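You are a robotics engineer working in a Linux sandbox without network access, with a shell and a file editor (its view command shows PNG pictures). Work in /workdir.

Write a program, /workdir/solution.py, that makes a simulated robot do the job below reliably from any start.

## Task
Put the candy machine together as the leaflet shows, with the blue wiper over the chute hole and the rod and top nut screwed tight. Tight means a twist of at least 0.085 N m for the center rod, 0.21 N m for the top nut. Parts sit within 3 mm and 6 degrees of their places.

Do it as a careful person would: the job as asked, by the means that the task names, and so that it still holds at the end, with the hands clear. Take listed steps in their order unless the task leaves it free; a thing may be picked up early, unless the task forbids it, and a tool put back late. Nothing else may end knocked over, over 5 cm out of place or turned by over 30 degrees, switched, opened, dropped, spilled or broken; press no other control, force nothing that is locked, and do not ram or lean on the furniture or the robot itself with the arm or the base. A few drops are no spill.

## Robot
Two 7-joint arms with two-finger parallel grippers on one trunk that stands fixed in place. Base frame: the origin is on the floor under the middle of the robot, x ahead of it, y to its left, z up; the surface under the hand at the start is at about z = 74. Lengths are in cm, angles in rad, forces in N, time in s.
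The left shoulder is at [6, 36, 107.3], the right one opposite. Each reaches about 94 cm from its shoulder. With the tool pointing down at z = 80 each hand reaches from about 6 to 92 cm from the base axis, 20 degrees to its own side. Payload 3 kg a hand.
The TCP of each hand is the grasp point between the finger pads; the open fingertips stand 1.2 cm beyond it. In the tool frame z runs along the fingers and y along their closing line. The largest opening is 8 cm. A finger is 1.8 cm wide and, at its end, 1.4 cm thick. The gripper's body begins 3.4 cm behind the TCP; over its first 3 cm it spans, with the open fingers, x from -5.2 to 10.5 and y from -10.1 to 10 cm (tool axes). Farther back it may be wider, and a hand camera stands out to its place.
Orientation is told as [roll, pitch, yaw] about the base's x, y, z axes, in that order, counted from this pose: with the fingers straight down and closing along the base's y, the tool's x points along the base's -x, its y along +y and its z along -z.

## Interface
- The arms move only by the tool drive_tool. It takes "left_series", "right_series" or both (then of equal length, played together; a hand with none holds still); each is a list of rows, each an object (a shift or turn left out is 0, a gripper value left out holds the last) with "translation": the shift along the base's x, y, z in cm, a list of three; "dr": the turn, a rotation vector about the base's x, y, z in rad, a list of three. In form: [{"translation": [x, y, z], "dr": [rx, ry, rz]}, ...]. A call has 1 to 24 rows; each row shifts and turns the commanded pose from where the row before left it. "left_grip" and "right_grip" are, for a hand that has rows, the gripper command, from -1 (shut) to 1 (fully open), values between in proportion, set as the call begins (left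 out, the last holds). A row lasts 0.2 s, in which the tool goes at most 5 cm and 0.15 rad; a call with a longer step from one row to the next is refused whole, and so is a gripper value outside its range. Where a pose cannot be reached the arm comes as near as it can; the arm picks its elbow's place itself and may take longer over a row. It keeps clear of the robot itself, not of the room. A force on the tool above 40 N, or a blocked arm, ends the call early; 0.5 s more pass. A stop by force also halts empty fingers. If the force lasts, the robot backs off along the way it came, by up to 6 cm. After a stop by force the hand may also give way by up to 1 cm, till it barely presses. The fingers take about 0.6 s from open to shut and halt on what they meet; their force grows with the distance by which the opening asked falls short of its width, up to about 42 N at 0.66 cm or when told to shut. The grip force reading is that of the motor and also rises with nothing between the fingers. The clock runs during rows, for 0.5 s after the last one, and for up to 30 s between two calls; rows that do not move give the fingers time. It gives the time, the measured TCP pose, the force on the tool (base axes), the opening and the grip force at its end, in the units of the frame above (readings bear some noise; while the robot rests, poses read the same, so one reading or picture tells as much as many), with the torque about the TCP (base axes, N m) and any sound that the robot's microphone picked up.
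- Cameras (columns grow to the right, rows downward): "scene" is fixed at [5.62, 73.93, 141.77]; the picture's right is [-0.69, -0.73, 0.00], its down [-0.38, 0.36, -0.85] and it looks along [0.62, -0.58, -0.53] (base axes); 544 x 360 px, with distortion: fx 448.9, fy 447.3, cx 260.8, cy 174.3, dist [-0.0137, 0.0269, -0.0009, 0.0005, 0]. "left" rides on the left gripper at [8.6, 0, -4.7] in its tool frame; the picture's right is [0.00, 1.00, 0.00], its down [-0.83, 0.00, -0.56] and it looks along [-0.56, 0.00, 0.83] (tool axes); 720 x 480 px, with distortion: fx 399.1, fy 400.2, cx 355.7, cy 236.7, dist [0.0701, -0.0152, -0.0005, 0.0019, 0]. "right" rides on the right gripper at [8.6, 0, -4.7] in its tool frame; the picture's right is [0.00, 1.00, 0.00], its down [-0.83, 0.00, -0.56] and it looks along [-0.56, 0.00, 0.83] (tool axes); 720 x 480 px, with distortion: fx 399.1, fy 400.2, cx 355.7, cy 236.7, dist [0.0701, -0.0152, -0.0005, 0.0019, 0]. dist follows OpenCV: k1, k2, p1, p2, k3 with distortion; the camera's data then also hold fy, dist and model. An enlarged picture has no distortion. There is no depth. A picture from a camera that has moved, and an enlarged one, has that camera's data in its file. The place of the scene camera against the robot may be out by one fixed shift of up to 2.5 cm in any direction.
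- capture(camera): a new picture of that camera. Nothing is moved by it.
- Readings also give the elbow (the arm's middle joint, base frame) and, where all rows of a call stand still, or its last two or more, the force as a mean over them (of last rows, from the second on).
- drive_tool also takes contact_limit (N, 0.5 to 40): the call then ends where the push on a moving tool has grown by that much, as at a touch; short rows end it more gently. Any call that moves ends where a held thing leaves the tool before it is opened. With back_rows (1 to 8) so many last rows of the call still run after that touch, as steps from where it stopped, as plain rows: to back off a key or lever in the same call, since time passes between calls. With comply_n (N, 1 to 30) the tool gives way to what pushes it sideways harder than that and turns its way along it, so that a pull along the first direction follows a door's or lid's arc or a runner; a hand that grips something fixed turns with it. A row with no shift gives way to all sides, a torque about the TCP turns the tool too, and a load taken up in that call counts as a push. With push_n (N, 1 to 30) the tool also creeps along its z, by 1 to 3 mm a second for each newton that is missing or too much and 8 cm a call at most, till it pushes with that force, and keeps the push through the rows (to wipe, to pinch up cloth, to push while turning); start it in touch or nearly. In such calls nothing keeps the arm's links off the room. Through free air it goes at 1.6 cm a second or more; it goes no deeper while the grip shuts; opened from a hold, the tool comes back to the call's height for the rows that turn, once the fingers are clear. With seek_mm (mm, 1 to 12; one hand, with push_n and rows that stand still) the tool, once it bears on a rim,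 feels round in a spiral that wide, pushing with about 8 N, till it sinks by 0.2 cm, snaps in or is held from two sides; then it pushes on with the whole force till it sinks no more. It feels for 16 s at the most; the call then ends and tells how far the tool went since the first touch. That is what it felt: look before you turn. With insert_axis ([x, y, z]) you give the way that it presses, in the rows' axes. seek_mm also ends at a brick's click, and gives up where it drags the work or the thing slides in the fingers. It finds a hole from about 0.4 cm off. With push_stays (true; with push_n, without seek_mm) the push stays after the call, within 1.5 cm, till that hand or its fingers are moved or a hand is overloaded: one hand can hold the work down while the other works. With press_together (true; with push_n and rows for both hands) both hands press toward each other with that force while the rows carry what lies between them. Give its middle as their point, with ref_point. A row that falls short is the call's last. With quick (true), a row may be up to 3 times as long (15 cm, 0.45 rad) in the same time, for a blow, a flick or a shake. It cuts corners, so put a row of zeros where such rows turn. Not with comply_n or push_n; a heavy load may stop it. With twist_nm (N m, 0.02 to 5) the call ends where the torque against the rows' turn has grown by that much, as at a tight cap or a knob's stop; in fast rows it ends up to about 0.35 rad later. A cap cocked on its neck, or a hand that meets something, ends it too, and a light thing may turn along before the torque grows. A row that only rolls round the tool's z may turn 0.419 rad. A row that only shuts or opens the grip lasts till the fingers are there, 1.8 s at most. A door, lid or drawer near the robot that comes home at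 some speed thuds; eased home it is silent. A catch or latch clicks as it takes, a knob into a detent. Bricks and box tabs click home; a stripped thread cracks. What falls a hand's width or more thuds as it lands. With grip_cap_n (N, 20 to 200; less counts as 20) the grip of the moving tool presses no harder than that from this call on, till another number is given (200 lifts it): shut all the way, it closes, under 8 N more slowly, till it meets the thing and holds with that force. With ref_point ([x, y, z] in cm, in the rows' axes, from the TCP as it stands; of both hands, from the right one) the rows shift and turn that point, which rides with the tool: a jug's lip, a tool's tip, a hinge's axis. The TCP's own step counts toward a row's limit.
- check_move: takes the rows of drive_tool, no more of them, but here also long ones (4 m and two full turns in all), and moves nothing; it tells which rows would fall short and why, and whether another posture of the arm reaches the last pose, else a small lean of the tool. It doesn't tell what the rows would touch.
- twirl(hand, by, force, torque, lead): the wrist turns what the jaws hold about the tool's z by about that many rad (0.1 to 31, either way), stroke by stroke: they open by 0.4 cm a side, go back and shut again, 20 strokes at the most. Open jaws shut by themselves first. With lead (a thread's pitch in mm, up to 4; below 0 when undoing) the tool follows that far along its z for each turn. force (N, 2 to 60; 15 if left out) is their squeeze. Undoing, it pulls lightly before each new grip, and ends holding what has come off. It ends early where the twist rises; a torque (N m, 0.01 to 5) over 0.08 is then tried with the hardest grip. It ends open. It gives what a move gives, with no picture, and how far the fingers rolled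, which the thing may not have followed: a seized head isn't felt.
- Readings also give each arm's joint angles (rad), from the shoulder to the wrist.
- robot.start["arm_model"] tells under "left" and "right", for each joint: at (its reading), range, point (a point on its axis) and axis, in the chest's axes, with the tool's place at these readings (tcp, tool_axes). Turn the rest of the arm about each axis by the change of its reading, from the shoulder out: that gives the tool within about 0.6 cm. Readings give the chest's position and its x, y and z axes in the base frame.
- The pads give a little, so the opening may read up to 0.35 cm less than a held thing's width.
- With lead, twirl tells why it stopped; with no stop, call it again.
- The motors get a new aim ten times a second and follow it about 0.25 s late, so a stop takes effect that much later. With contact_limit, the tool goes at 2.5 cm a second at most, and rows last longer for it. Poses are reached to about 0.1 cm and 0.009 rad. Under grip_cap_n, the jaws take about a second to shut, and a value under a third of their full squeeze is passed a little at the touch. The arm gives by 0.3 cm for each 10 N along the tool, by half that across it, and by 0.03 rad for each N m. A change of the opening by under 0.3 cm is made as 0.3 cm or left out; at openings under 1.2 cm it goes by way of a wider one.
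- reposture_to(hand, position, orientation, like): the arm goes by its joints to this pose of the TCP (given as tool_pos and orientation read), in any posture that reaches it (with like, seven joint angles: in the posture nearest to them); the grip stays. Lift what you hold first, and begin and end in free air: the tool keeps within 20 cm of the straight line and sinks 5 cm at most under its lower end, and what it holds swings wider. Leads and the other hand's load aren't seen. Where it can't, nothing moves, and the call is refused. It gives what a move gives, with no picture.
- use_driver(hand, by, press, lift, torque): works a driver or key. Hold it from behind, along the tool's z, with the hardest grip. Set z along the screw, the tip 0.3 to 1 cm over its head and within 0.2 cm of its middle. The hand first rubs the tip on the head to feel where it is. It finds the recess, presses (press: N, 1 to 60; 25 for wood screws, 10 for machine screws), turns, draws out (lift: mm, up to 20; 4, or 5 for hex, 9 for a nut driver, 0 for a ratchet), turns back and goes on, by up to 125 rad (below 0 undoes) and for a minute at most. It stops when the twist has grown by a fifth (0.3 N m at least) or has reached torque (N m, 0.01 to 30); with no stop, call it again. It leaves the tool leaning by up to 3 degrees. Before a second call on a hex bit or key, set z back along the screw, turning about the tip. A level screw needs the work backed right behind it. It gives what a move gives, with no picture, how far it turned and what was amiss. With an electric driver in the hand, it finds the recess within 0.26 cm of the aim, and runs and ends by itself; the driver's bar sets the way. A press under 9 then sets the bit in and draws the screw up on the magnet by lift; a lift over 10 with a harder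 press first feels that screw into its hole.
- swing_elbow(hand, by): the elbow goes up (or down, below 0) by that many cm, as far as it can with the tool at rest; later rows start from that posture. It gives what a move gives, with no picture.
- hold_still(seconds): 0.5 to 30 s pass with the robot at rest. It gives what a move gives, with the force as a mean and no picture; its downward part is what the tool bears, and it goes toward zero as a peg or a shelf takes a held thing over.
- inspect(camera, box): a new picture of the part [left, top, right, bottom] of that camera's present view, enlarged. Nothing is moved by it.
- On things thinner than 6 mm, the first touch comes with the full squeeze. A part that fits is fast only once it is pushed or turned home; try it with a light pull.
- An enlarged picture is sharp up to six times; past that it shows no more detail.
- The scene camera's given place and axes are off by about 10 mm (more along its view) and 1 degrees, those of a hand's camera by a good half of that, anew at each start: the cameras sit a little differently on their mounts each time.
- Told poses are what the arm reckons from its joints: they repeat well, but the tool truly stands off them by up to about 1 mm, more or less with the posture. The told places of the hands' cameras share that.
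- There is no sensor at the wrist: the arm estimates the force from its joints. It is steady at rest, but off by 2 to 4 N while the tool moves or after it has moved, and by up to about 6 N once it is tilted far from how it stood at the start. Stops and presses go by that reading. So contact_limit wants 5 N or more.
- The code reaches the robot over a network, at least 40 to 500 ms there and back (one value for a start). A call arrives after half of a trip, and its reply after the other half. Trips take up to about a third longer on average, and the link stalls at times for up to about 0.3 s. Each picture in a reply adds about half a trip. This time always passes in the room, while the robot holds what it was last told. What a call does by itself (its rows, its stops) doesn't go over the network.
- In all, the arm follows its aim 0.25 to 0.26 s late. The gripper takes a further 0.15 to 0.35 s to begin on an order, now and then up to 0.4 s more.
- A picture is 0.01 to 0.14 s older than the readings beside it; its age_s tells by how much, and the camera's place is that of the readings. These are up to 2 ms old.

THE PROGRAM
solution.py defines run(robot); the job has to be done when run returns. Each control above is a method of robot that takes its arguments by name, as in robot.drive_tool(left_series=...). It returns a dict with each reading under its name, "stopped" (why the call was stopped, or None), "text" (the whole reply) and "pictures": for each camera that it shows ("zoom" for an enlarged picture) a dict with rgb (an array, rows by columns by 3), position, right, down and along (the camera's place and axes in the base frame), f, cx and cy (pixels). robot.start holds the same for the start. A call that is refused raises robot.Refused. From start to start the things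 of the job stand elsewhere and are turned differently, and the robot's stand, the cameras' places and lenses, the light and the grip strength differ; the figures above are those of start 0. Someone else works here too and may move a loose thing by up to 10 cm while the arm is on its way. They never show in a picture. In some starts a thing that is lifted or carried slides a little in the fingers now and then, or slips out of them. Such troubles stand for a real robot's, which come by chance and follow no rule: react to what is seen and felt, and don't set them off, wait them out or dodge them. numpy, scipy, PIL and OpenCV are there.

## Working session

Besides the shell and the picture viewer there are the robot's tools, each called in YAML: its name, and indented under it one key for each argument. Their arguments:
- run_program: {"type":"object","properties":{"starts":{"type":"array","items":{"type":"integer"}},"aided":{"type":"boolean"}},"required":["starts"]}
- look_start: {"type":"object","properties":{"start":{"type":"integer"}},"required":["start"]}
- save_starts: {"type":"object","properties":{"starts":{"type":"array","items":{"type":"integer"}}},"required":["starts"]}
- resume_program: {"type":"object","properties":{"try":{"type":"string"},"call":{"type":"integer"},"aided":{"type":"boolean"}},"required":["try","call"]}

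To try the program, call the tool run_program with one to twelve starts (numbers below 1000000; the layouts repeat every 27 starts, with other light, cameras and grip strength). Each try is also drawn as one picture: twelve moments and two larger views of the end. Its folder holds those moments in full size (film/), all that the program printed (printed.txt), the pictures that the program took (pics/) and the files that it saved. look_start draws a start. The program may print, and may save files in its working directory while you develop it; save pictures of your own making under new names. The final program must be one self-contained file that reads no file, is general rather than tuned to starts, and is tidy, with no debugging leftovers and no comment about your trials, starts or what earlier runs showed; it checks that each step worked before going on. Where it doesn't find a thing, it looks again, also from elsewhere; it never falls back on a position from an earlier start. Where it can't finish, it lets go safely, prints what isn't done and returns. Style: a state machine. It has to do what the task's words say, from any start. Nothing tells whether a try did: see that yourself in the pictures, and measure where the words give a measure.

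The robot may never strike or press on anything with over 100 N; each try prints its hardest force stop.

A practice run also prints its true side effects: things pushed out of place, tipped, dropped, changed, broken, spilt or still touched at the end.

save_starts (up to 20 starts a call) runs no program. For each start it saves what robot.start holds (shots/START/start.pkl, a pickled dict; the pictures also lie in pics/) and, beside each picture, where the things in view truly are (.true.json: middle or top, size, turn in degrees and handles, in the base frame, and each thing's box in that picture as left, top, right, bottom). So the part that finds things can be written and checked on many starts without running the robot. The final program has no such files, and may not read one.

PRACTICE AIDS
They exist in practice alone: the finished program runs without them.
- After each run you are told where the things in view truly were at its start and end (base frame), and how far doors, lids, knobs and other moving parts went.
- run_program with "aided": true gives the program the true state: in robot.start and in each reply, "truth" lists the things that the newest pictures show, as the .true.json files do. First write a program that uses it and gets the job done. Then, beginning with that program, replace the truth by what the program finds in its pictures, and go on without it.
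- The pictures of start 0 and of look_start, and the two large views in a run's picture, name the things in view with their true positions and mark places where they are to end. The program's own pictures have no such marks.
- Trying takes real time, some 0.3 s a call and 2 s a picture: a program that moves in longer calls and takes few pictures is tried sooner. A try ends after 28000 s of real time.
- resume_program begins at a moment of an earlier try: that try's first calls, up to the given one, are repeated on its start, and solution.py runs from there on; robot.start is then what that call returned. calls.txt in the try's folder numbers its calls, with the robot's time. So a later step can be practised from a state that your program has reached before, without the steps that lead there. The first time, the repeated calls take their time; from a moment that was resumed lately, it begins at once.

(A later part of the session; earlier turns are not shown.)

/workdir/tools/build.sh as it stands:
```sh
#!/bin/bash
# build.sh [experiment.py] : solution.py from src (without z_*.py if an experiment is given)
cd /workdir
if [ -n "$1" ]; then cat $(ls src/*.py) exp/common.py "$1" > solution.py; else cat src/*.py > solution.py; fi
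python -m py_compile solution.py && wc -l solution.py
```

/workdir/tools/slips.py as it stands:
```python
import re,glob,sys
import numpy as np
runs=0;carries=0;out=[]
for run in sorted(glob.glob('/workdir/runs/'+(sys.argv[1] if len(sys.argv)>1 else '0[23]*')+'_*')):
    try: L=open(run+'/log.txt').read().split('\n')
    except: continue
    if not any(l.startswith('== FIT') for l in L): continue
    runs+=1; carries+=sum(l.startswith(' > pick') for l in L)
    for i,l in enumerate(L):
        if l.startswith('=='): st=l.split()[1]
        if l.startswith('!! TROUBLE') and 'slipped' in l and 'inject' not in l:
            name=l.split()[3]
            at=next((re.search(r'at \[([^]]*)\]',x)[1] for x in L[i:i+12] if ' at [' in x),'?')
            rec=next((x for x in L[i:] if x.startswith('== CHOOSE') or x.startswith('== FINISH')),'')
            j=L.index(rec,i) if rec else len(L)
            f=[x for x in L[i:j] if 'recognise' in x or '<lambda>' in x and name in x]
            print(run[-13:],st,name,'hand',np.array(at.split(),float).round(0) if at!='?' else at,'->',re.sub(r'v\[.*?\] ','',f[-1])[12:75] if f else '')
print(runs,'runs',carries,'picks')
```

```bash
cd /workdir; python tools/slips.py 2>&1 | tail -50; cat exp/common.py | head -120
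```

```text
s/022_start27 PICK gear hand [ 59. -19.  79.] -> gear s=0.89 [ 57.584 -18.535  74.618] lean 15.1@-178 yaw -18.6 
s/022_start27 SET_DOWN nut hand [57.  5. 90.] -> 
s/022_start35 FIT gear hand [ 55. -20. 106.] -> 
s/022_start43 FIT wiper hand [ 71. -19.  91.] -> wiper s=0.90 [ 65.31  -25.74   75.017] lean 13.2@179 yaw 163.0 
s/025_start26 FIT wheel hand [ 75. -10.  90.] -> wheel s=0.94 [ 75.209 -10.575  74.859] lean 0.0@34 yaw -9.9  (1
s/025_start26 FIT globe hand [ 73.  33. 109.] -> globe s=0.99 [75.787 36.834 74.942] lean 0.1@-83 yaw 2.1  (2.6s
/031_start105 FIT gear hand [76. -4. 91.] -> nut s=0.96 [ 62.429 -19.351  74.787] lean 2.7@-67 yaw -4.6  (34
/031_start105 SET_DOWN wiper hand [ 73. -17.  92.] -> wiper s=0.91 [ 80.735 -18.655  74.114] lean 11.4@-44 yaw 86.0  
/031_start106 FIT globe hand [74. 45. 99.] -> globe s=1.07 [73.989 45.247 74.813] lean 0.1@34 yaw -0.3  (5.3s
/031_start106 PICK globe hand [75. 45. 92.] -> globe s=1.05 [73.774 43.774 74.84 ] lean 0.1@-96 yaw 0.5  (5.5s
031_start5006 PICK wheel hand [ 61. -13.  79.] -> wheel s=0.95 [ 60.767 -13.098  74.963] lean 0.2@65 yaw 19.0  (4
s/031_start86 FIT wiper hand [72. -1. 93.] -> wiper s=0.91 [65.229 -3.187 74.203] lean 12.5@84 yaw -141.2  (5
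s/031_start86 FIT dish hand [64.  5. 78.] -> dish s=0.94 [60.617  2.809 74.517] lean 16.8@-142 yaw 7.8  (1.7
s/031_start99 FIT wiper hand [76. -2. 92.] -> wiper s=0.90 [77.378 -5.79  74.867] lean 1.6@-3 yaw 153.6  (6.1
/032_start202 PICK gear hand [72. -0. 83.] -> gear s=0.85 [73.635 -0.124 74.797] lean 0.6@64 yaw 29.2  (2.3s)
/032_start210 PASS_OVER gear hand [ 59.  18. 106.] -> lid s=0.96 [78.177 34.646 74.882] lean 0.0@-34 yaw -4.2  (1.3s)
/032_start210 PICK wiper hand [ 82. -18.  82.] -> wiper s=0.91 [ 81.883 -19.002  74.376] lean 16.0@-6 yaw 135.8  
42 runs 346 picks

import pickle, time, functools, traceback, base64, zlib
np.set_printoptions(precision=3,suppress=True,linewidth=200)
_n=[0]; LOG=open('log.txt','w'); _depth=[0]; _room=[None]; _calls=[0]; _now=[0.0]; STATE=None
def log(*a): print(*a,file=LOG,flush=True)
class Counting:
    def __init__(s,robot): s._r=robot; s.start=robot.start; s.Refused=robot.Refused
    def __getattr__(s,k):
        f=getattr(s._r,k)
        def w(**a):
            _calls[0]+=1
            try: r=f(**a)
            except s.Refused as e: log('    REFUSED',k,e); raise
            _now[0]=r.get('t',_now[0])
            snd=[l for l in r['text'].split('\n') if 'sound' in l.lower() or 'heard' in l.lower()]
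            if snd: log('    SOUND',snd)
            return r
        return w
def keep(name,view,items=(),gamma=0.7):
    im=(255*(view.rgb[:,:,::-1]/255.)**gamma).astype(np.uint8).copy()
    for k,(shape,T) in enumerate(items):
        for u,v in view.project(apply(T,view.sight(shape,T).points)): cv2.circle(im,(int(u*16),int(v*16)),20,[(0,255,0),(255,0,255),(255,255,0),(0,255,255)][k%4],-1,cv2.LINE_AA,4)
    cv2.imwrite(f'k{view.n:03d}_{name}.jpg',im)
def show(T): return f"{T[:3,3].round(3)} lean {np.degrees(lean_of(T)):.1f}@{np.degrees(bearing(T[:3,2])):.0f} yaw {np.degrees(bearing(T[:3,0])):.1f}"
def _name(shape):
    if isinstance(shape,list): shape=shape[-1]
    if shape is MACHINE: return 'machine'
    if shape is FITTED_ROD: return 'fittedrod'
    for p in _room[0].parts:
        if p.shape is shape: return p.name
    return 'other'
def _vdump(v): return dict(png=cv2.imencode('.png',v.rgb)[1],f=v.f,cx=v.centre[0],cy=v.centre[1],camera=v.camera,**v.info)
def _vload(d,room):
    d=dict(d,rgb=cv2.imdecode(d['png'],1)); sh={p.name:p.shape for p in room.parts}; sh['machine']=MACHINE
    v=View(d,d['camera'],[(fingers_shape(d['width']),d['tool'])]+[(sh[k],T) for k,T in d['screens']])
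    v.info={k:d[k] for k in ('wide','tool','width','side','screens','machine','poses','point','n')}; v.n=d['n']
    if d['wide']: v.filled=cv2.morphologyEx((v.rgb.sum(-1)>0).astype(np.float32),cv2.MORPH_CLOSE,np.ones((5,5),np.uint8))
    return v
_look=Hand.look
def look(self,point=None,size=None,screens=()):
    v=_look(self,point,size,screens); _n[0]+=1; v.n=_n[0]
    v.info=dict(wide=point is None,tool=self.measured,width=self.width,side=self.side,n=v.n,
        screens=[(_name(s),T) for s,T in screens],machine=_room[0].machine,poses={p.name:p.pose for p in _room[0].parts},point=point)
    pickle.dump(_vdump(v),open(f'v{v.n:03d}.pkl','wb'))
    return v
Hand.look=look
def _fitlog(fn,isrec=False):
    @functools.wraps(fn)
    def w(*a,**k):
        _depth[0]+=1; t=time.process_time()
        try: fit=fn(*a,**k)
        finally: _depth[0]-=1
        if _depth[0]==0:
            shapes,guess,views=(a[1].shape,None,a[3]) if isrec else a[:3]
            if hasattr(views[0],'n'):
                d='' if guess is None or np.ndim(guess)!=2 else f'd {(fit.pose-guess)[:3,3].round(3)} r {np.degrees(turn_of(fit.pose@inverse(guess))).round(1)}'
                log(f'  {fn.__name__} {_name(shapes)} v{[v.n for v in views]} s={fit.support:.2f} {show(fit.pose)} {d} ({time.process_time()-t:.1f}s)')
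                pickle.dump(dict(name=_name(shapes),fn=fn.__name__,guess=tuple(a[2])[:2] if isrec and a[2] is not None else guess,fit=fit.pose,support=fit.support,views=[v.n for v in views]),open(f'f{views[-1].n:03d}_{fn.__name__}.pkl','wb'))
                for s,v in paired(shapes,views): keep(_name(s),v,[(s,fit.pose)])
        return fit
    return w
refine=_fitlog(refine); search=_fitlog(search); recognise=_fitlog(recognise,True); _ras=recognise_at_seat
def recognise_at_seat(room,part,views): return _fitlog(lambda r,p,x,v:_ras(r,p,v),True)(room,part,None,views)
search_among=_fitlog(search_among)
_drive=Hand.drive; _own=Hand.own_move
def _state(h): return f"c{_calls[0]} t={h.reply['t']:.0f} at {h.measured[:3,3].round(2)} w={h.width:.2f} g={h.reply[h.side+'_grip_force']:.0f} F={h.force.round(1)} M={h.torque.round(2)} e={h.outward*(h.elbow-h.shoulder)[1]:.0f}"
def drive(self,path,**k):
    r=_drive(self,path,**k)
    extra=[l for l in self.reply['text'].split('\n') if l and not l.startswith(('left','right','chest','t:','stopped'))]
    log(f'    {self.side[0]} drive{len(path)} {" ".join(f"{a}={b}" for a,b in k.items())} {_state(self)} off {(self.measured-path[-1])[:3,3].round(2)}',('STOP '+r if r else '')[:160].replace('the force on the tool changed by as much as was asked','TOUCH').split('; the commanded')[0],extra or '') if len(path) else 0
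    return r
def own_move(self,control,**k):
    r=_own(self,control,**k); log(f'    {self.side[0]} {control} {k} {_state(self)} stopped={r["stopped"]} |',[l for l in r['text'].split('\n') if not l.startswith(('left','right','chest','t:'))]); return r
Hand.drive=drive; Hand.own_move=own_move
def _steplog(cls,name):
    fn=getattr(cls,name)
    def w(self,*a,**k):
        log(' >',name,*[x.name for x in a if isinstance(x,Part)])
        r=fn(self,*a,**k)
        if name=='sight_seated': log('  SEAT',a[1].name,np.round(self.room.seat_error(a[1]),3))
        return r
    setattr(cls,name,w)
for _c in (Crew,Worker):
    for _m in list(vars(_c)):
        if callable(vars(_c)[_m]) and _m not in ('__init__','other','free_hands','wide_view','home','park','go','go_to_best','face','put_machine','close_views','empty_first','views_round','find_parts','sight_load','sight_machine','tool_over','clasp','stroke','look_at_machine'): _steplog(_c,_m)
_stroke=Worker.stroke
def stroke(self,hand,part,path,*a,**k):
    r=_stroke(self,hand,part,path,*a,**k); log(f'  TWIST {part.name} {len(path)-1} {r:.2f}'); return r
Worker.stroke=stroke
_go=Crew.go
def go(self,hand,target):
    r=_go(self,hand,target); ly=lean_and_yaw(target)
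    log(f'    {hand.side[0]} go {r} {target[:3,3].round(1)} lean {np.degrees(norm(ly[0])):.0f} yaw {np.degrees(ly[1]):.0f} off {norm((hand.measured-target)[:3,3]):.2f} swing {np.degrees(hand.elbow_swing()):.0f} j={hand.joints.round(1)}'); return r
Crew.go=go
_cal=Hand.calibrate
def calibrate(self):
    s=_cal(self); log('  cal',self.side,round(s,2),self.mount[:3,3]); return s
Hand.calibrate=calibrate
def _plain(x,job):
    if isinstance(x,Part): return ('@part',x.name)
    if isinstance(x,Hand): return ('@hand',x.side)
    if isinstance(x,View): return ('@view',x.n)
    if isinstance(x,Solid): return ('@solid',vars(x))
    if isinstance(x,State): return ('@state',x.name)
    if isinstance(x,Counter): return ('@counter',[(_plain(k,job),v) for k,v in x.items()])
    if isinstance(x,Option): return ('@option',[_plain(y,job) for y in x])
    if type(x) in (list,tuple): return type(x)(_plain(y,job) for y in x)
    return x
def _rich(x,job,views):
    if type(x) is tuple and x and isinstance(x[0],str) and x[0].startswith('@'):
        k,v=x
        if k=='@part': return job.room.part(v)
        if k=='@hand': return job.worker.hands[v=='right']
        if k=='@view': return _vload(views[v],job.room)
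        if k=='@state': return State[v]
        if k=='@counter': return Counter({_rich(a,job,views):b for a,b in v})
        if k=='@option': return Option(*[_rich(y,job,views) for y in v])
        if k=='@solid': s=Solid.__new__(Solid); vars(s).update(v); return s
    if type(x) in (list,tuple): return type(x)(_rich(y,job,views) for y in x)
    return x
```

```bash
cd /workdir; tools/build.sh; cp -r src src_033; df -h /workdir | tail -1
```

```text
2266 solution.py
/dev/vda        252G  7.3G   74G   9% /
```

run_program:
  starts: [300,301,303,304,305,306,309,310,312,313,316,320]

```text
start 300: the program ran to its end; ended at 1960 s after 1054 calls; force stops 0; side effects: none; picture: runs/033_start300/film.png
truly, at the start (base frame, cm): drive gear middle [78.4, -11.9, 76.3], turned 47.0 degrees; portion wheel middle [64.6, -9.0, 76.1], turned 79.0 degrees; wiper middle [68.5, -37.8, 75.5], turned -90.0 degrees; globe middle [65.9, 41.2, 80.5], turned -18.0 degrees; globe lid middle [80.6, 30.4, 75.7], turned -38.0 degrees; catch dish middle [65.6, 21.1, 75.9], turned 172.0 degrees; center rod middle [79.2, -31.6, 80.3], turned 3.0 degrees; top nut middle [86.1, -36.8, 75.1], turned -162.0 degrees; globe board middle [74.4, 33.7, 74.4], turned -93.0 degrees; candy machine base middle [75.8, 5.2, 80.5], turned -90.0 degrees; candy machine handle middle [79.0, -1.6, 78.1], turned to -720.0 degrees (shut -720.0, open 720.0); wheel board middle [73.7, -20.8, 75.1], turned -87.0 degrees
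truly, at the end (base frame, cm): portion wheel middle [79.2, 5.1, 83.0], turned 152.0 degrees; wiper middle [77.6, 5.1, 85.1], turned -89.0 degrees; globe middle [79.3, 5.0, 89.2], turned -178.0 degrees; globe lid middle [79.1, 5.1, 95.6], turned -75.0 degrees; catch dish middle [69.7, 5.0, 76.0], turned 163.0 degrees; center rod middle [79.2, 5.1, 91.5], turned 141.0 degrees; top nut middle [79.2, 5.1, 96.9], turned 179.0 degrees; globe board middle [74.4, 33.7, 74.4], turned -93.0 degrees
truly, parts that move: candy machine handle turns from -720 (shut) to 720 (open) degrees: -720 at the start, -720 to -720 on the way, -720 at the end
fit: the lid does not go down into its seat
fit: the lid does not go down into its seat
pick: the lid slipped out of the fingers

start 301: the program ran to its end; ended at 594 s after 465 calls; force stops 0; side effects: candy wheel is still touched; picture: runs/033_start301/film.png
truly, at the start (base frame, cm): drive gear middle [78.2, -3.8, 76.1], turned 24.0 degrees; portion wheel middle [75.2, -18.9, 76.1], turned -20.0 degrees; wiper middle [62.8, -31.8, 75.8], turned -101.0 degrees; globe middle [81.1, 47.4, 80.4], turned -37.0 degrees; globe lid middle [74.5, 22.8, 75.7], turned 155.0 degrees; catch dish middle [58.1, 36.8, 75.7], turned -107.0 degrees; center rod middle [76.2, -28.1, 80.3], turned 9.0 degrees; top nut middle [61.4, -10.9, 76.0], turned -37.0 degrees; candy machine base middle [70.8, 10.2, 80.5], turned -90.0 degrees; globe board middle [69.1, 38.4, 74.4], turned -96.0 degrees; candy machine handle middle [74.0, 3.4, 78.1], turned to -720.0 degrees (shut -720.0, open 720.0); wheel board middle [69.6, -18.0, 75.1], turned -81.0 degrees
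truly, at the end (base frame, cm): drive gear middle [74.0, 10.2, 82.4], turned -29.0 degrees; portion wheel middle [70.3, -35.2, 94.2], turned -89.0 degrees; wiper middle [62.8, -31.8, 75.8], turned -101.0 degrees; globe middle [81.1, 47.4, 80.4], turned -37.0 degrees; globe lid middle [74.5, 22.8, 75.7], turned 155.0 degrees; catch dish middle [58.1, 36.8, 75.7], turned -107.0 degrees; center rod middle [76.2, -28.1, 80.3], turned 9.0 degrees; top nut middle [61.4, -10.9, 76.0], turned -37.0 degrees; wheel board middle [69.6, -18.0, 75.1], turned -81.0 degrees; globe board middle [69.1, 38.4, 74.4], turned -96.0 degrees; candy machine leaflet middle [93.7, -0.5, 87.3], turned -90.0 degrees
truly, parts that move: candy machine handle turns from -720 (shut) to 720 (open) degrees: -720 at the start, -720 to -720 on the way, -720 at the end
check: the gear is not seen in its seat
pick: the right hand was stopped on its way: it fell short
find: the right hand was stopped on its way: stopped in row 7 (right hand): the arm was blocked (forearm on something outside); the commanded pose is now the measured one
find: the right hand was stopped on its way: stopped in row 9 (right hand): the arm was blocked; the commanded pose is now the measured one
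find: the right hand was stopped on its way: stopped in row 9 (right hand): the arm was blocked (forearm on something outside); the commanded pose is now the measured one
fit: no way leads to the next place
fit: no way leads to the next place
set_down: the right hand was stopped on its way: stopped in row 2 (right hand): the arm was blocked (forearm on something outside); the commanded pose is now the measured one
finish: the right hand was stopped on its way: stopped in row 2 (right hand): the arm was blocked (forearm on something outside); the commanded pose is now the measured one
finish: the right hand was stopped on its way: stopped in row 2 (right hand): the arm was blocked; the commanded pose is now the measured one
not done: the wheel is not in its place
not done: the wiper is not in its place
not done: the rod is not in its place
not done: the globe is not in its place
not done: the lid is not in its place
not done: the nut is not in its place
not done: the dish is not in its place

start 303: the program ran to its end; ended at 1412 s after 795 calls; force stops 0; side effects: none; picture: runs/033_start303/film.png
truly, at the start (base frame, cm): drive gear middle [74.6, -41.9, 75.9], turned 81.0 degrees; portion wheel middle [77.2, -18.8, 76.1], turned 21.0 degrees; wiper middle [63.0, -41.5, 75.6], turned -178.0 degrees; globe middle [83.6, 32.8, 80.2], turned 166.0 degrees; globe lid middle [80.4, 15.1, 75.7], turned -75.0 degrees; catch dish middle [69.6, 12.9, 75.9], turned -103.0 degrees; center rod middle [77.7, -35.1, 80.3], turned 9.0 degrees; top nut middle [82.0, -35.2, 76.0], turned 74.0 degrees; wheel board middle [71.0, -25.0, 75.1], turned -81.0 degrees; candy machine base middle [75.8, 0.2, 80.5], turned -90.0 degrees
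truly, at the end (base frame, cm): drive gear middle [79.0, 0.2, 82.4], turned -150.0 degrees; portion wheel middle [79.0, 0.2, 83.0], turned 150.0 degrees; wiper middle [77.5, 0.2, 85.1], turned -90.0 degrees; globe middle [79.1, 0.2, 89.2], turned 88.0 degrees; globe lid middle [79.0, 0.2, 95.0], turned -53.0 degrees; catch dish middle [69.6, 0.4, 76.0], turned -108.0 degrees; wheel board middle [71.0, -25.0, 75.1], turned -81.0 degrees; globe board middle [71.9, 24.6, 74.4], turned -85.0 degrees
truly, parts that move: candy machine handle turns from -720 (shut) to 720 (open) degrees: -720 at the start, -720 to -720 on the way, -720 at the end

start 304: the program ran to its end; ended at 1386 s after 854 calls; force stops 0; side effects: none; picture: runs/033_start304/film.png
truly, at the start (base frame, cm): drive gear middle [85.2, -28.0, 76.2], turned 3.0 degrees; portion wheel middle [81.7, -11.1, 76.1], turned -19.0 degrees; wiper middle [71.0, -35.1, 75.8], turned 127.0 degrees; globe middle [70.1, 39.9, 80.5], turned 81.0 degrees; globe lid middle [79.6, 24.8, 75.7], turned -58.0 degrees; catch dish middle [83.2, 33.4, 75.9], turned 136.0 degrees; center rod middle [79.8, -33.9, 80.3], turned 3.0 degrees; top nut middle [69.6, -17.7, 76.0], turned 174.0 degrees; candy machine base middle [75.8, 5.2, 80.5], turned -90.0 degrees; candy machine handle middle [79.0, -1.6, 78.1], turned to -720.0 degrees (shut -720.0, open 720.0); globe board middle [74.0, 33.3, 74.4], turned -101.0 degrees
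truly, at the end (base frame, cm): portion wheel middle [79.1, 5.0, 83.0], turned 32.0 degrees; wiper middle [77.6, 5.0, 85.1], turned -89.0 degrees; globe middle [79.2, 5.0, 89.2], turned -77.0 degrees; globe lid middle [79.2, 5.0, 95.0], turned 158.0 degrees; catch dish middle [69.8, 4.9, 76.0], turned 104.0 degrees; center rod middle [79.2, 5.1, 91.5], turned 130.0 degrees; top nut middle [79.2, 5.1, 96.9], turned -144.0 degrees; globe board middle [74.0, 33.3, 74.4], turned -101.0 degrees; wheel board middle [74.3, -23.1, 75.1], turned -87.0 degrees
truly, parts that move: candy machine handle turns from -720 (shut) to 720 (open) degrees: -720 at the start, -720 to -720 on the way, -720 at the end
fit: the rod does not go down into its seat

start 305: the program ran to its end; ended at 1299 s after 744 calls; force stops 1, the hardest at 40 N; side effects: none; picture: runs/033_start305/film.png
truly, at the start (base frame, cm): drive gear middle [76.9, -28.2, 76.3], turned -137.0 degrees; portion wheel middle [78.5, -14.1, 76.1], turned 177.0 degrees; wiper middle [64.9, -37.0, 75.8], turned -17.0 degrees; globe middle [72.6, 47.9, 80.5], turned 94.0 degrees; globe lid middle [81.0, 22.0, 75.7], turned 61.0 degrees; catch dish middle [69.1, 23.4, 75.9], turned -20.0 degrees; center rod middle [79.0, -34.1, 80.3], turned 2.0 degrees; top nut middle [86.2, -33.6, 75.1], turned -86.0 degrees; candy machine base middle [75.8, 5.2, 80.5], turned -90.0 degrees; candy machine handle middle [79.0, -1.6, 78.1], turned to -720.0 degrees (shut -720.0, open 720.0); wheel board middle [73.6, -23.3, 75.1], turned -88.0 degrees; globe board middle [76.2, 35.3, 74.4], turned -99.0 degrees
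truly, at the end (base frame, cm): portion wheel middle [79.2, 5.2, 83.0], turned -150.0 degrees; wiper middle [77.5, 5.2, 85.1], turned -91.0 degrees; globe middle [79.1, 5.2, 89.2], turned -40.0 degrees; globe lid middle [79.0, 5.2, 95.0], turned 91.0 degrees; catch dish middle [69.7, 5.2, 76.0], turned 96.0 degrees; center rod middle [79.1, 5.2, 91.5], turned 133.0 degrees; top nut middle [79.1, 5.2, 96.9], turned -108.0 degrees; globe board middle [76.2, 35.3, 74.4], turned -99.0 degrees; wheel board middle [73.8, -23.1, 75.2], turned -87.0 degrees
truly, parts that move: candy machine handle turns from -720 (shut) to 720 (open) degrees: -720 at the start, -720 to -720 on the way, -720 at the end

start 306: the program ran to its end; ended at 1181 s after 751 calls; force stops 0; side effects: none; picture: runs/033_start306/film.png
truly, at the start (base frame, cm): drive gear middle [58.1, -29.1, 76.1], turned 34.0 degrees; portion wheel middle [74.0, -17.5, 76.1], turned -21.0 degrees; wiper middle [69.7, -39.7, 75.8], turned -26.0 degrees; globe middle [76.1, 44.5, 80.4], turned -153.0 degrees; globe lid middle [63.0, 39.3, 75.7], turned 87.0 degrees; catch dish middle [70.3, 14.5, 75.9], turned -47.0 degrees; center rod middle [76.4, -38.0, 80.3], turned 13.0 degrees; top nut middle [71.4, -30.2, 76.0], turned -121.0 degrees; candy machine base middle [70.8, 0.2, 80.5], turned -90.0 degrees; globe board middle [71.6, 28.9, 74.4], turned -85.0 degrees; candy machine handle middle [74.0, -6.6, 78.1], turned to -720.0 degrees (shut -720.0, open 720.0); wheel board middle [69.0, -28.4, 75.1], turned -77.0 degrees; candy machine leaflet middle [94.6, 0.2, 87.3], turned -90.0 degrees
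truly, at the end (base frame, cm): drive gear middle [74.0, 0.1, 82.4], turned 150.0 degrees; portion wheel middle [74.1, 0.1, 83.0], turned -150.0 degrees; wiper middle [72.5, 0.1, 85.1], turned -88.0 degrees; globe middle [74.1, 0.2, 89.2], turned 119.0 degrees; globe lid middle [74.1, 0.2, 95.0], turned -72.0 degrees; catch dish middle [64.6, 0.2, 76.0], turned -52.0 degrees; center rod middle [74.0, 0.2, 91.5], turned -106.0 degrees; top nut middle [74.0, 0.2, 96.9], turned -138.0 degrees; wheel board middle [69.0, -28.4, 75.1], turned -77.0 degrees; globe board middle [71.6, 28.9, 74.4], turned -85.0 degrees
truly, parts that move: candy machine handle turns from -720 (shut) to 720 (open) degrees: -720 at the start, -720 to -720 on the way, -720 at the end

start 309: the program ran to its end; ended at 686 s after 426 calls; force stops 0; side effects: none; picture: runs/033_start309/film.png
truly, at the start (base frame, cm): drive gear middle [59.0, -21.3, 76.2], turned 88.0 degrees; portion wheel middle [77.6, -5.7, 76.1], turned -78.0 degrees; wiper middle [73.0, -20.8, 75.8], turned 47.0 degrees; globe middle [60.7, 52.7, 80.5], turned -173.0 degrees; globe lid middle [74.6, 30.9, 75.7], turned -147.0 degrees; catch dish middle [60.8, 24.5, 75.9], turned 130.0 degrees; center rod middle [74.5, -28.0, 80.3], turned 0.0 degrees; top nut middle [64.4, -5.0, 76.0], turned 163.0 degrees; candy machine base middle [70.8, 10.2, 80.5], turned -90.0 degrees; candy machine handle middle [74.0, 3.4, 78.1], turned to -720.0 degrees (shut -720.0, open 720.0); globe board middle [65.6, 37.7, 74.4], turned -90.0 degrees; candy machine leaflet middle [94.7, 8.0, 87.3], turned -91.0 degrees; wheel board middle [69.6, -16.9, 75.1], turned -90.0 degrees
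truly, at the end (base frame, cm): drive gear middle [74.0, 10.2, 82.4], turned -90.0 degrees; portion wheel middle [74.1, 10.2, 83.0], turned -30.0 degrees; wiper middle [74.1, -13.4, 75.6], turned -141.0 degrees; globe middle [60.7, 52.7, 80.5], turned -173.0 degrees; globe lid middle [74.6, 30.9, 75.7], turned -147.0 degrees; catch dish middle [60.8, 24.5, 75.9], turned 130.0 degrees; center rod middle [74.5, -28.0, 80.3], turned 0.0 degrees; top nut middle [64.4, -5.0, 76.0], turned 163.0 degrees; globe board middle [65.6, 37.7, 74.4], turned -90.0 degrees
truly, parts that move: candy machine handle turns from -720 (shut) to 720 (open) degrees: -720 at the start, -720 to -720 on the way, -720 at the end
fit: the wiper slipped out of the fingers
bring_out: no grasp suits the wiper
bring_out: no grasp suits the wiper
bring_out: no grasp suits the wiper
bring_out: no grasp suits the wiper
bring_out: no grasp suits the wiper
bring_out: no grasp suits the wiper
not done: the wiper is not in its place
not done: the rod is not in its place
not done: the globe is not in its place
not done: the lid is not in its place
not done: the nut is not in its place
not done: the dish is not in its place

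start 310: the program ran to its end; ended at 1417 s after 821 calls; force stops 1, the hardest at 40 N; side effects: none; picture: runs/033_start310/film.png
truly, at the start (base frame, cm): drive gear middle [68.5, -9.8, 76.3], turned -94.0 degrees; portion wheel middle [81.6, -8.0, 76.1], turned -129.0 degrees; wiper middle [65.1, -21.9, 75.5], turned -146.0 degrees; globe middle [86.6, 48.6, 80.3], turned 46.0 degrees; globe lid middle [73.9, 32.7, 75.7], turned -110.0 degrees; catch dish middle [65.0, 21.9, 75.5], turned 3.0 degrees; center rod middle [81.4, -25.1, 80.3], turned -2.0 degrees; top nut middle [83.9, -18.0, 76.0], turned 11.0 degrees; globe board middle [75.5, 38.1, 74.4], turned -87.0 degrees; candy machine base middle [75.8, 10.2, 80.5], turned -90.0 degrees; wheel board middle [76.7, -14.0, 75.1], turned -92.0 degrees; candy machine handle middle [79.0, 3.4, 78.1], turned to -720.0 degrees (shut -720.0, open 720.0)
truly, at the end (base frame, cm): portion wheel middle [78.9, 10.2, 83.0], turned 150.0 degrees; wiper middle [77.4, 10.2, 85.1], turned -92.0 degrees; globe middle [78.9, 10.1, 89.2], turned 67.0 degrees; globe lid middle [78.9, 10.1, 95.0], turned 101.0 degrees; catch dish middle [69.6, 10.1, 76.0], turned 151.0 degrees; center rod middle [78.9, 10.2, 91.5], turned 91.0 degrees; top nut middle [78.9, 10.2, 96.9], turned -103.0 degrees; globe board middle [75.5, 38.1, 74.4], turned -87.0 degrees
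truly, parts that move: candy machine handle turns from -720 (shut) to 720 (open) degrees: -720 at the start, -720 to -720 on the way, -720 at the end
pick: the nut is no longer where it was

start 312: the program ran to its end; ended at 1661 s after 907 calls; force stops 0; side effects: none; picture: runs/033_start312/film.png
truly, at the start (base frame, cm): drive gear middle [58.0, -11.6, 75.9], turned 85.0 degrees; portion wheel middle [68.6, -14.0, 76.1], turned 175.0 degrees; wiper middle [66.1, -24.2, 75.8], turned -13.0 degrees; globe middle [76.5, 49.6, 80.4], turned 3.0 degrees; globe lid middle [74.1, 24.3, 75.7], turned 13.0 degrees; catch dish middle [61.1, 18.6, 75.5], turned -64.0 degrees; center rod middle [73.7, -33.3, 80.3], turned -3.0 degrees; top nut middle [78.0, -37.5, 76.0], turned -92.0 degrees; candy machine base middle [70.8, 5.2, 80.5], turned -90.0 degrees; candy machine handle middle [74.0, -1.6, 78.1], turned to -720.0 degrees (shut -720.0, open 720.0); globe board middle [72.6, 32.9, 74.4], turned -90.0 degrees; wheel board middle [69.3, -22.0, 75.1], turned -93.0 degrees; candy machine leaflet middle [94.6, 5.2, 87.3], turned -90.0 degrees
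truly, at the end (base frame, cm): portion wheel middle [74.0, 5.2, 83.0], turned -90.0 degrees; wiper middle [72.4, 5.2, 85.1], turned -90.0 degrees; globe middle [73.9, 5.2, 89.2], turned -44.0 degrees; globe lid middle [74.0, 5.3, 95.0], turned 47.0 degrees; catch dish middle [64.6, 5.2, 76.0], turned 90.0 degrees; center rod middle [74.0, 5.2, 91.5], turned 131.0 degrees; top nut middle [74.0, 5.2, 96.9], turned -65.0 degrees; globe board middle [72.6, 32.9, 74.4], turned -90.0 degrees; wheel board middle [69.3, -22.0, 75.1], turned -93.0 degrees
truly, parts that move: candy machine handle turns from -720 (shut) to 720 (open) degrees: -720 at the start, -720 to -720 on the way, -720 at the end

start 313: the program ran to its end; ended at 1353 s after 771 calls; force stops 0; side effects: none; picture: runs/033_start313/film.png
truly, at the start (base frame, cm): drive gear middle [63.7, -24.4, 76.0], turned 50.0 degrees; portion wheel middle [66.3, -8.9, 76.1], turned -174.0 degrees; wiper middle [64.6, -36.4, 75.8], turned -123.0 degrees; globe middle [79.4, 46.2, 80.5], turned -167.0 degrees; globe lid middle [83.1, 25.0, 75.7], turned -147.0 degrees; catch dish middle [65.5, 24.7, 75.6], turned 82.0 degrees; center rod middle [79.7, -33.2, 80.3], turned -2.0 degrees; top nut middle [84.7, -28.6, 76.0], turned 24.0 degrees; candy machine base middle [75.8, 5.2, 80.5], turned -90.0 degrees; candy machine handle middle [79.0, -1.6, 78.1], turned to -720.0 degrees (shut -720.0, open 720.0); wheel board middle [75.1, -22.0, 75.1], turned -92.0 degrees
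truly, at the end (base frame, cm): portion wheel middle [79.0, 5.1, 83.0], turned -150.0 degrees; wiper middle [77.5, 5.2, 85.1], turned -91.0 degrees; globe middle [79.0, 5.1, 89.2], turned 92.0 degrees; globe lid middle [79.0, 5.1, 95.0], turned -132.0 degrees; catch dish middle [69.6, 5.2, 76.0], turned -104.0 degrees; center rod middle [79.0, 5.2, 91.5], turned 134.0 degrees; top nut middle [79.0, 5.2, 96.9], turned 1.0 degrees; globe board middle [75.8, 36.8, 74.4], turned -87.0 degrees
truly, parts that move: candy machine handle turns from -720 (shut) to 720 (open) degrees: -720 at the start, -720 to -720 on the way, -720 at the end

start 316: the program ran to its end; ended at 1190 s after 729 calls; force stops 0; side effects: none; picture: runs/033_start316/film.png
truly, at the start (base frame, cm): drive gear middle [81.2, -22.4, 76.3], turned -20.0 degrees; portion wheel middle [72.9, -10.7, 76.1], turned 132.0 degrees; wiper middle [66.2, -25.6, 75.8], turned -81.0 degrees; globe middle [77.7, 52.8, 80.3], turned -80.0 degrees; globe lid middle [72.0, 31.6, 75.7], turned -56.0 degrees; catch dish middle [59.0, 39.7, 75.8], turned 179.0 degrees; center rod middle [77.5, -29.4, 80.3], turned 3.0 degrees; top nut middle [58.5, -6.6, 75.1], turned -160.0 degrees; candy machine base middle [70.8, 10.2, 80.5], turned -90.0 degrees; candy machine handle middle [74.0, 3.4, 78.1], turned to -720.0 degrees (shut -720.0, open 720.0); globe board middle [69.3, 38.2, 74.4], turned -100.0 degrees; candy machine leaflet middle [95.3, 9.4, 87.3], turned -90.0 degrees; wheel board middle [71.9, -18.6, 75.1], turned -87.0 degrees
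truly, at the end (base frame, cm): portion wheel middle [74.0, 10.2, 83.0], turned -149.0 degrees; wiper middle [72.5, 10.2, 85.1], turned -90.0 degrees; globe middle [74.0, 10.2, 89.2], turned -169.0 degrees; globe lid middle [74.0, 10.2, 95.0], turned 137.0 degrees; catch dish middle [64.6, 10.3, 76.0], turned 36.0 degrees; center rod middle [74.0, 10.2, 91.5], turned 107.0 degrees; top nut middle [74.0, 10.2, 96.9], turned -64.0 degrees; globe board middle [69.3, 38.2, 74.4], turned -100.0 degrees
truly, parts that move: candy machine handle turns from -720 (shut) to 720 (open) degrees: -720 at the start, -720 to -720 on the way, -720 at the end

start 320: the program ran to its end; ended at 1430 s after 824 calls; force stops 0; side effects: none; picture: runs/033_start320/film.png
truly, at the start (base frame, cm): drive gear middle [60.4, -19.2, 76.2], turned -165.0 degrees; portion wheel middle [73.0, -14.3, 76.1], turned 63.0 degrees; wiper middle [80.4, -31.6, 75.8], turned 82.0 degrees; globe middle [80.9, 37.8, 80.4], turned -6.0 degrees; globe lid middle [69.8, 17.9, 75.7], turned 60.0 degrees; catch dish middle [59.2, 27.9, 75.5], turned 62.0 degrees; center rod middle [75.0, -35.9, 80.3], turned -4.0 degrees; top nut middle [61.7, -10.8, 76.0], turned -14.0 degrees; wheel board middle [70.7, -24.6, 75.1], turned -94.0 degrees; candy machine base middle [70.8, 0.2, 80.5], turned -90.0 degrees; candy machine handle middle [74.0, -6.6, 78.1], turned to -720.0 degrees (shut -720.0, open 720.0); globe board middle [70.6, 30.3, 74.4], turned -81.0 degrees
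truly, at the end (base frame, cm): drive gear middle [74.0, 0.2, 82.4], turned -150.0 degrees; portion wheel middle [74.0, 0.3, 83.0], turned 31.0 degrees; wiper middle [72.4, 0.2, 85.1], turned -89.0 degrees; globe middle [73.9, 0.2, 89.2], turned 30.0 degrees; globe lid middle [74.0, 0.2, 95.0], turned -84.0 degrees; catch dish middle [64.5, 0.2, 76.0], turned -155.0 degrees; center rod middle [73.9, 0.2, 91.5], turned 87.0 degrees; top nut middle [73.9, 0.2, 96.9], turned -29.0 degrees; globe board middle [70.6, 30.3, 74.4], turned -81.0 degrees; wheel board middle [70.7, -24.6, 75.1], turned -94.0 degrees
truly, parts that move: candy machine handle turns from -720 (shut) to 720 (open) degrees: -720 at the start, -720 to -720 on the way, -720 at the end
fit: the wheel slipped out of the fingers
pick: the lid slipped out of the fingers
```

```bash
cd /workdir; ls runs/033_start300 runs/033_start300/film; ls runs/033_start300/pics | wc -l; head -5 runs/033_start300/calls.txt | cut -c1-400; cat runs/033_start300/printed.txt
```

```text
runs/033_start300:
calls.txt
film
film.png
pics
printed.txt
solution.py

runs/033_start300/film:
00_0s.png
01_46s.png
02_109s.png
03_177s.png
04_285s.png
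05_437s.png
06_676s.png
07_838s.png
08_1035s.png
09_1279s.png
10_1673s.png
11_1960s.png
302
1 1.3 s drive_tool
2 3.1 s drive_tool
3 4.1 s drive_tool
4 5.4 s hold_still
5 5.7 s capture
fit: the lid does not go down into its seat
fit: the lid does not go down into its seat
pick: the lid slipped out of the fingers
```

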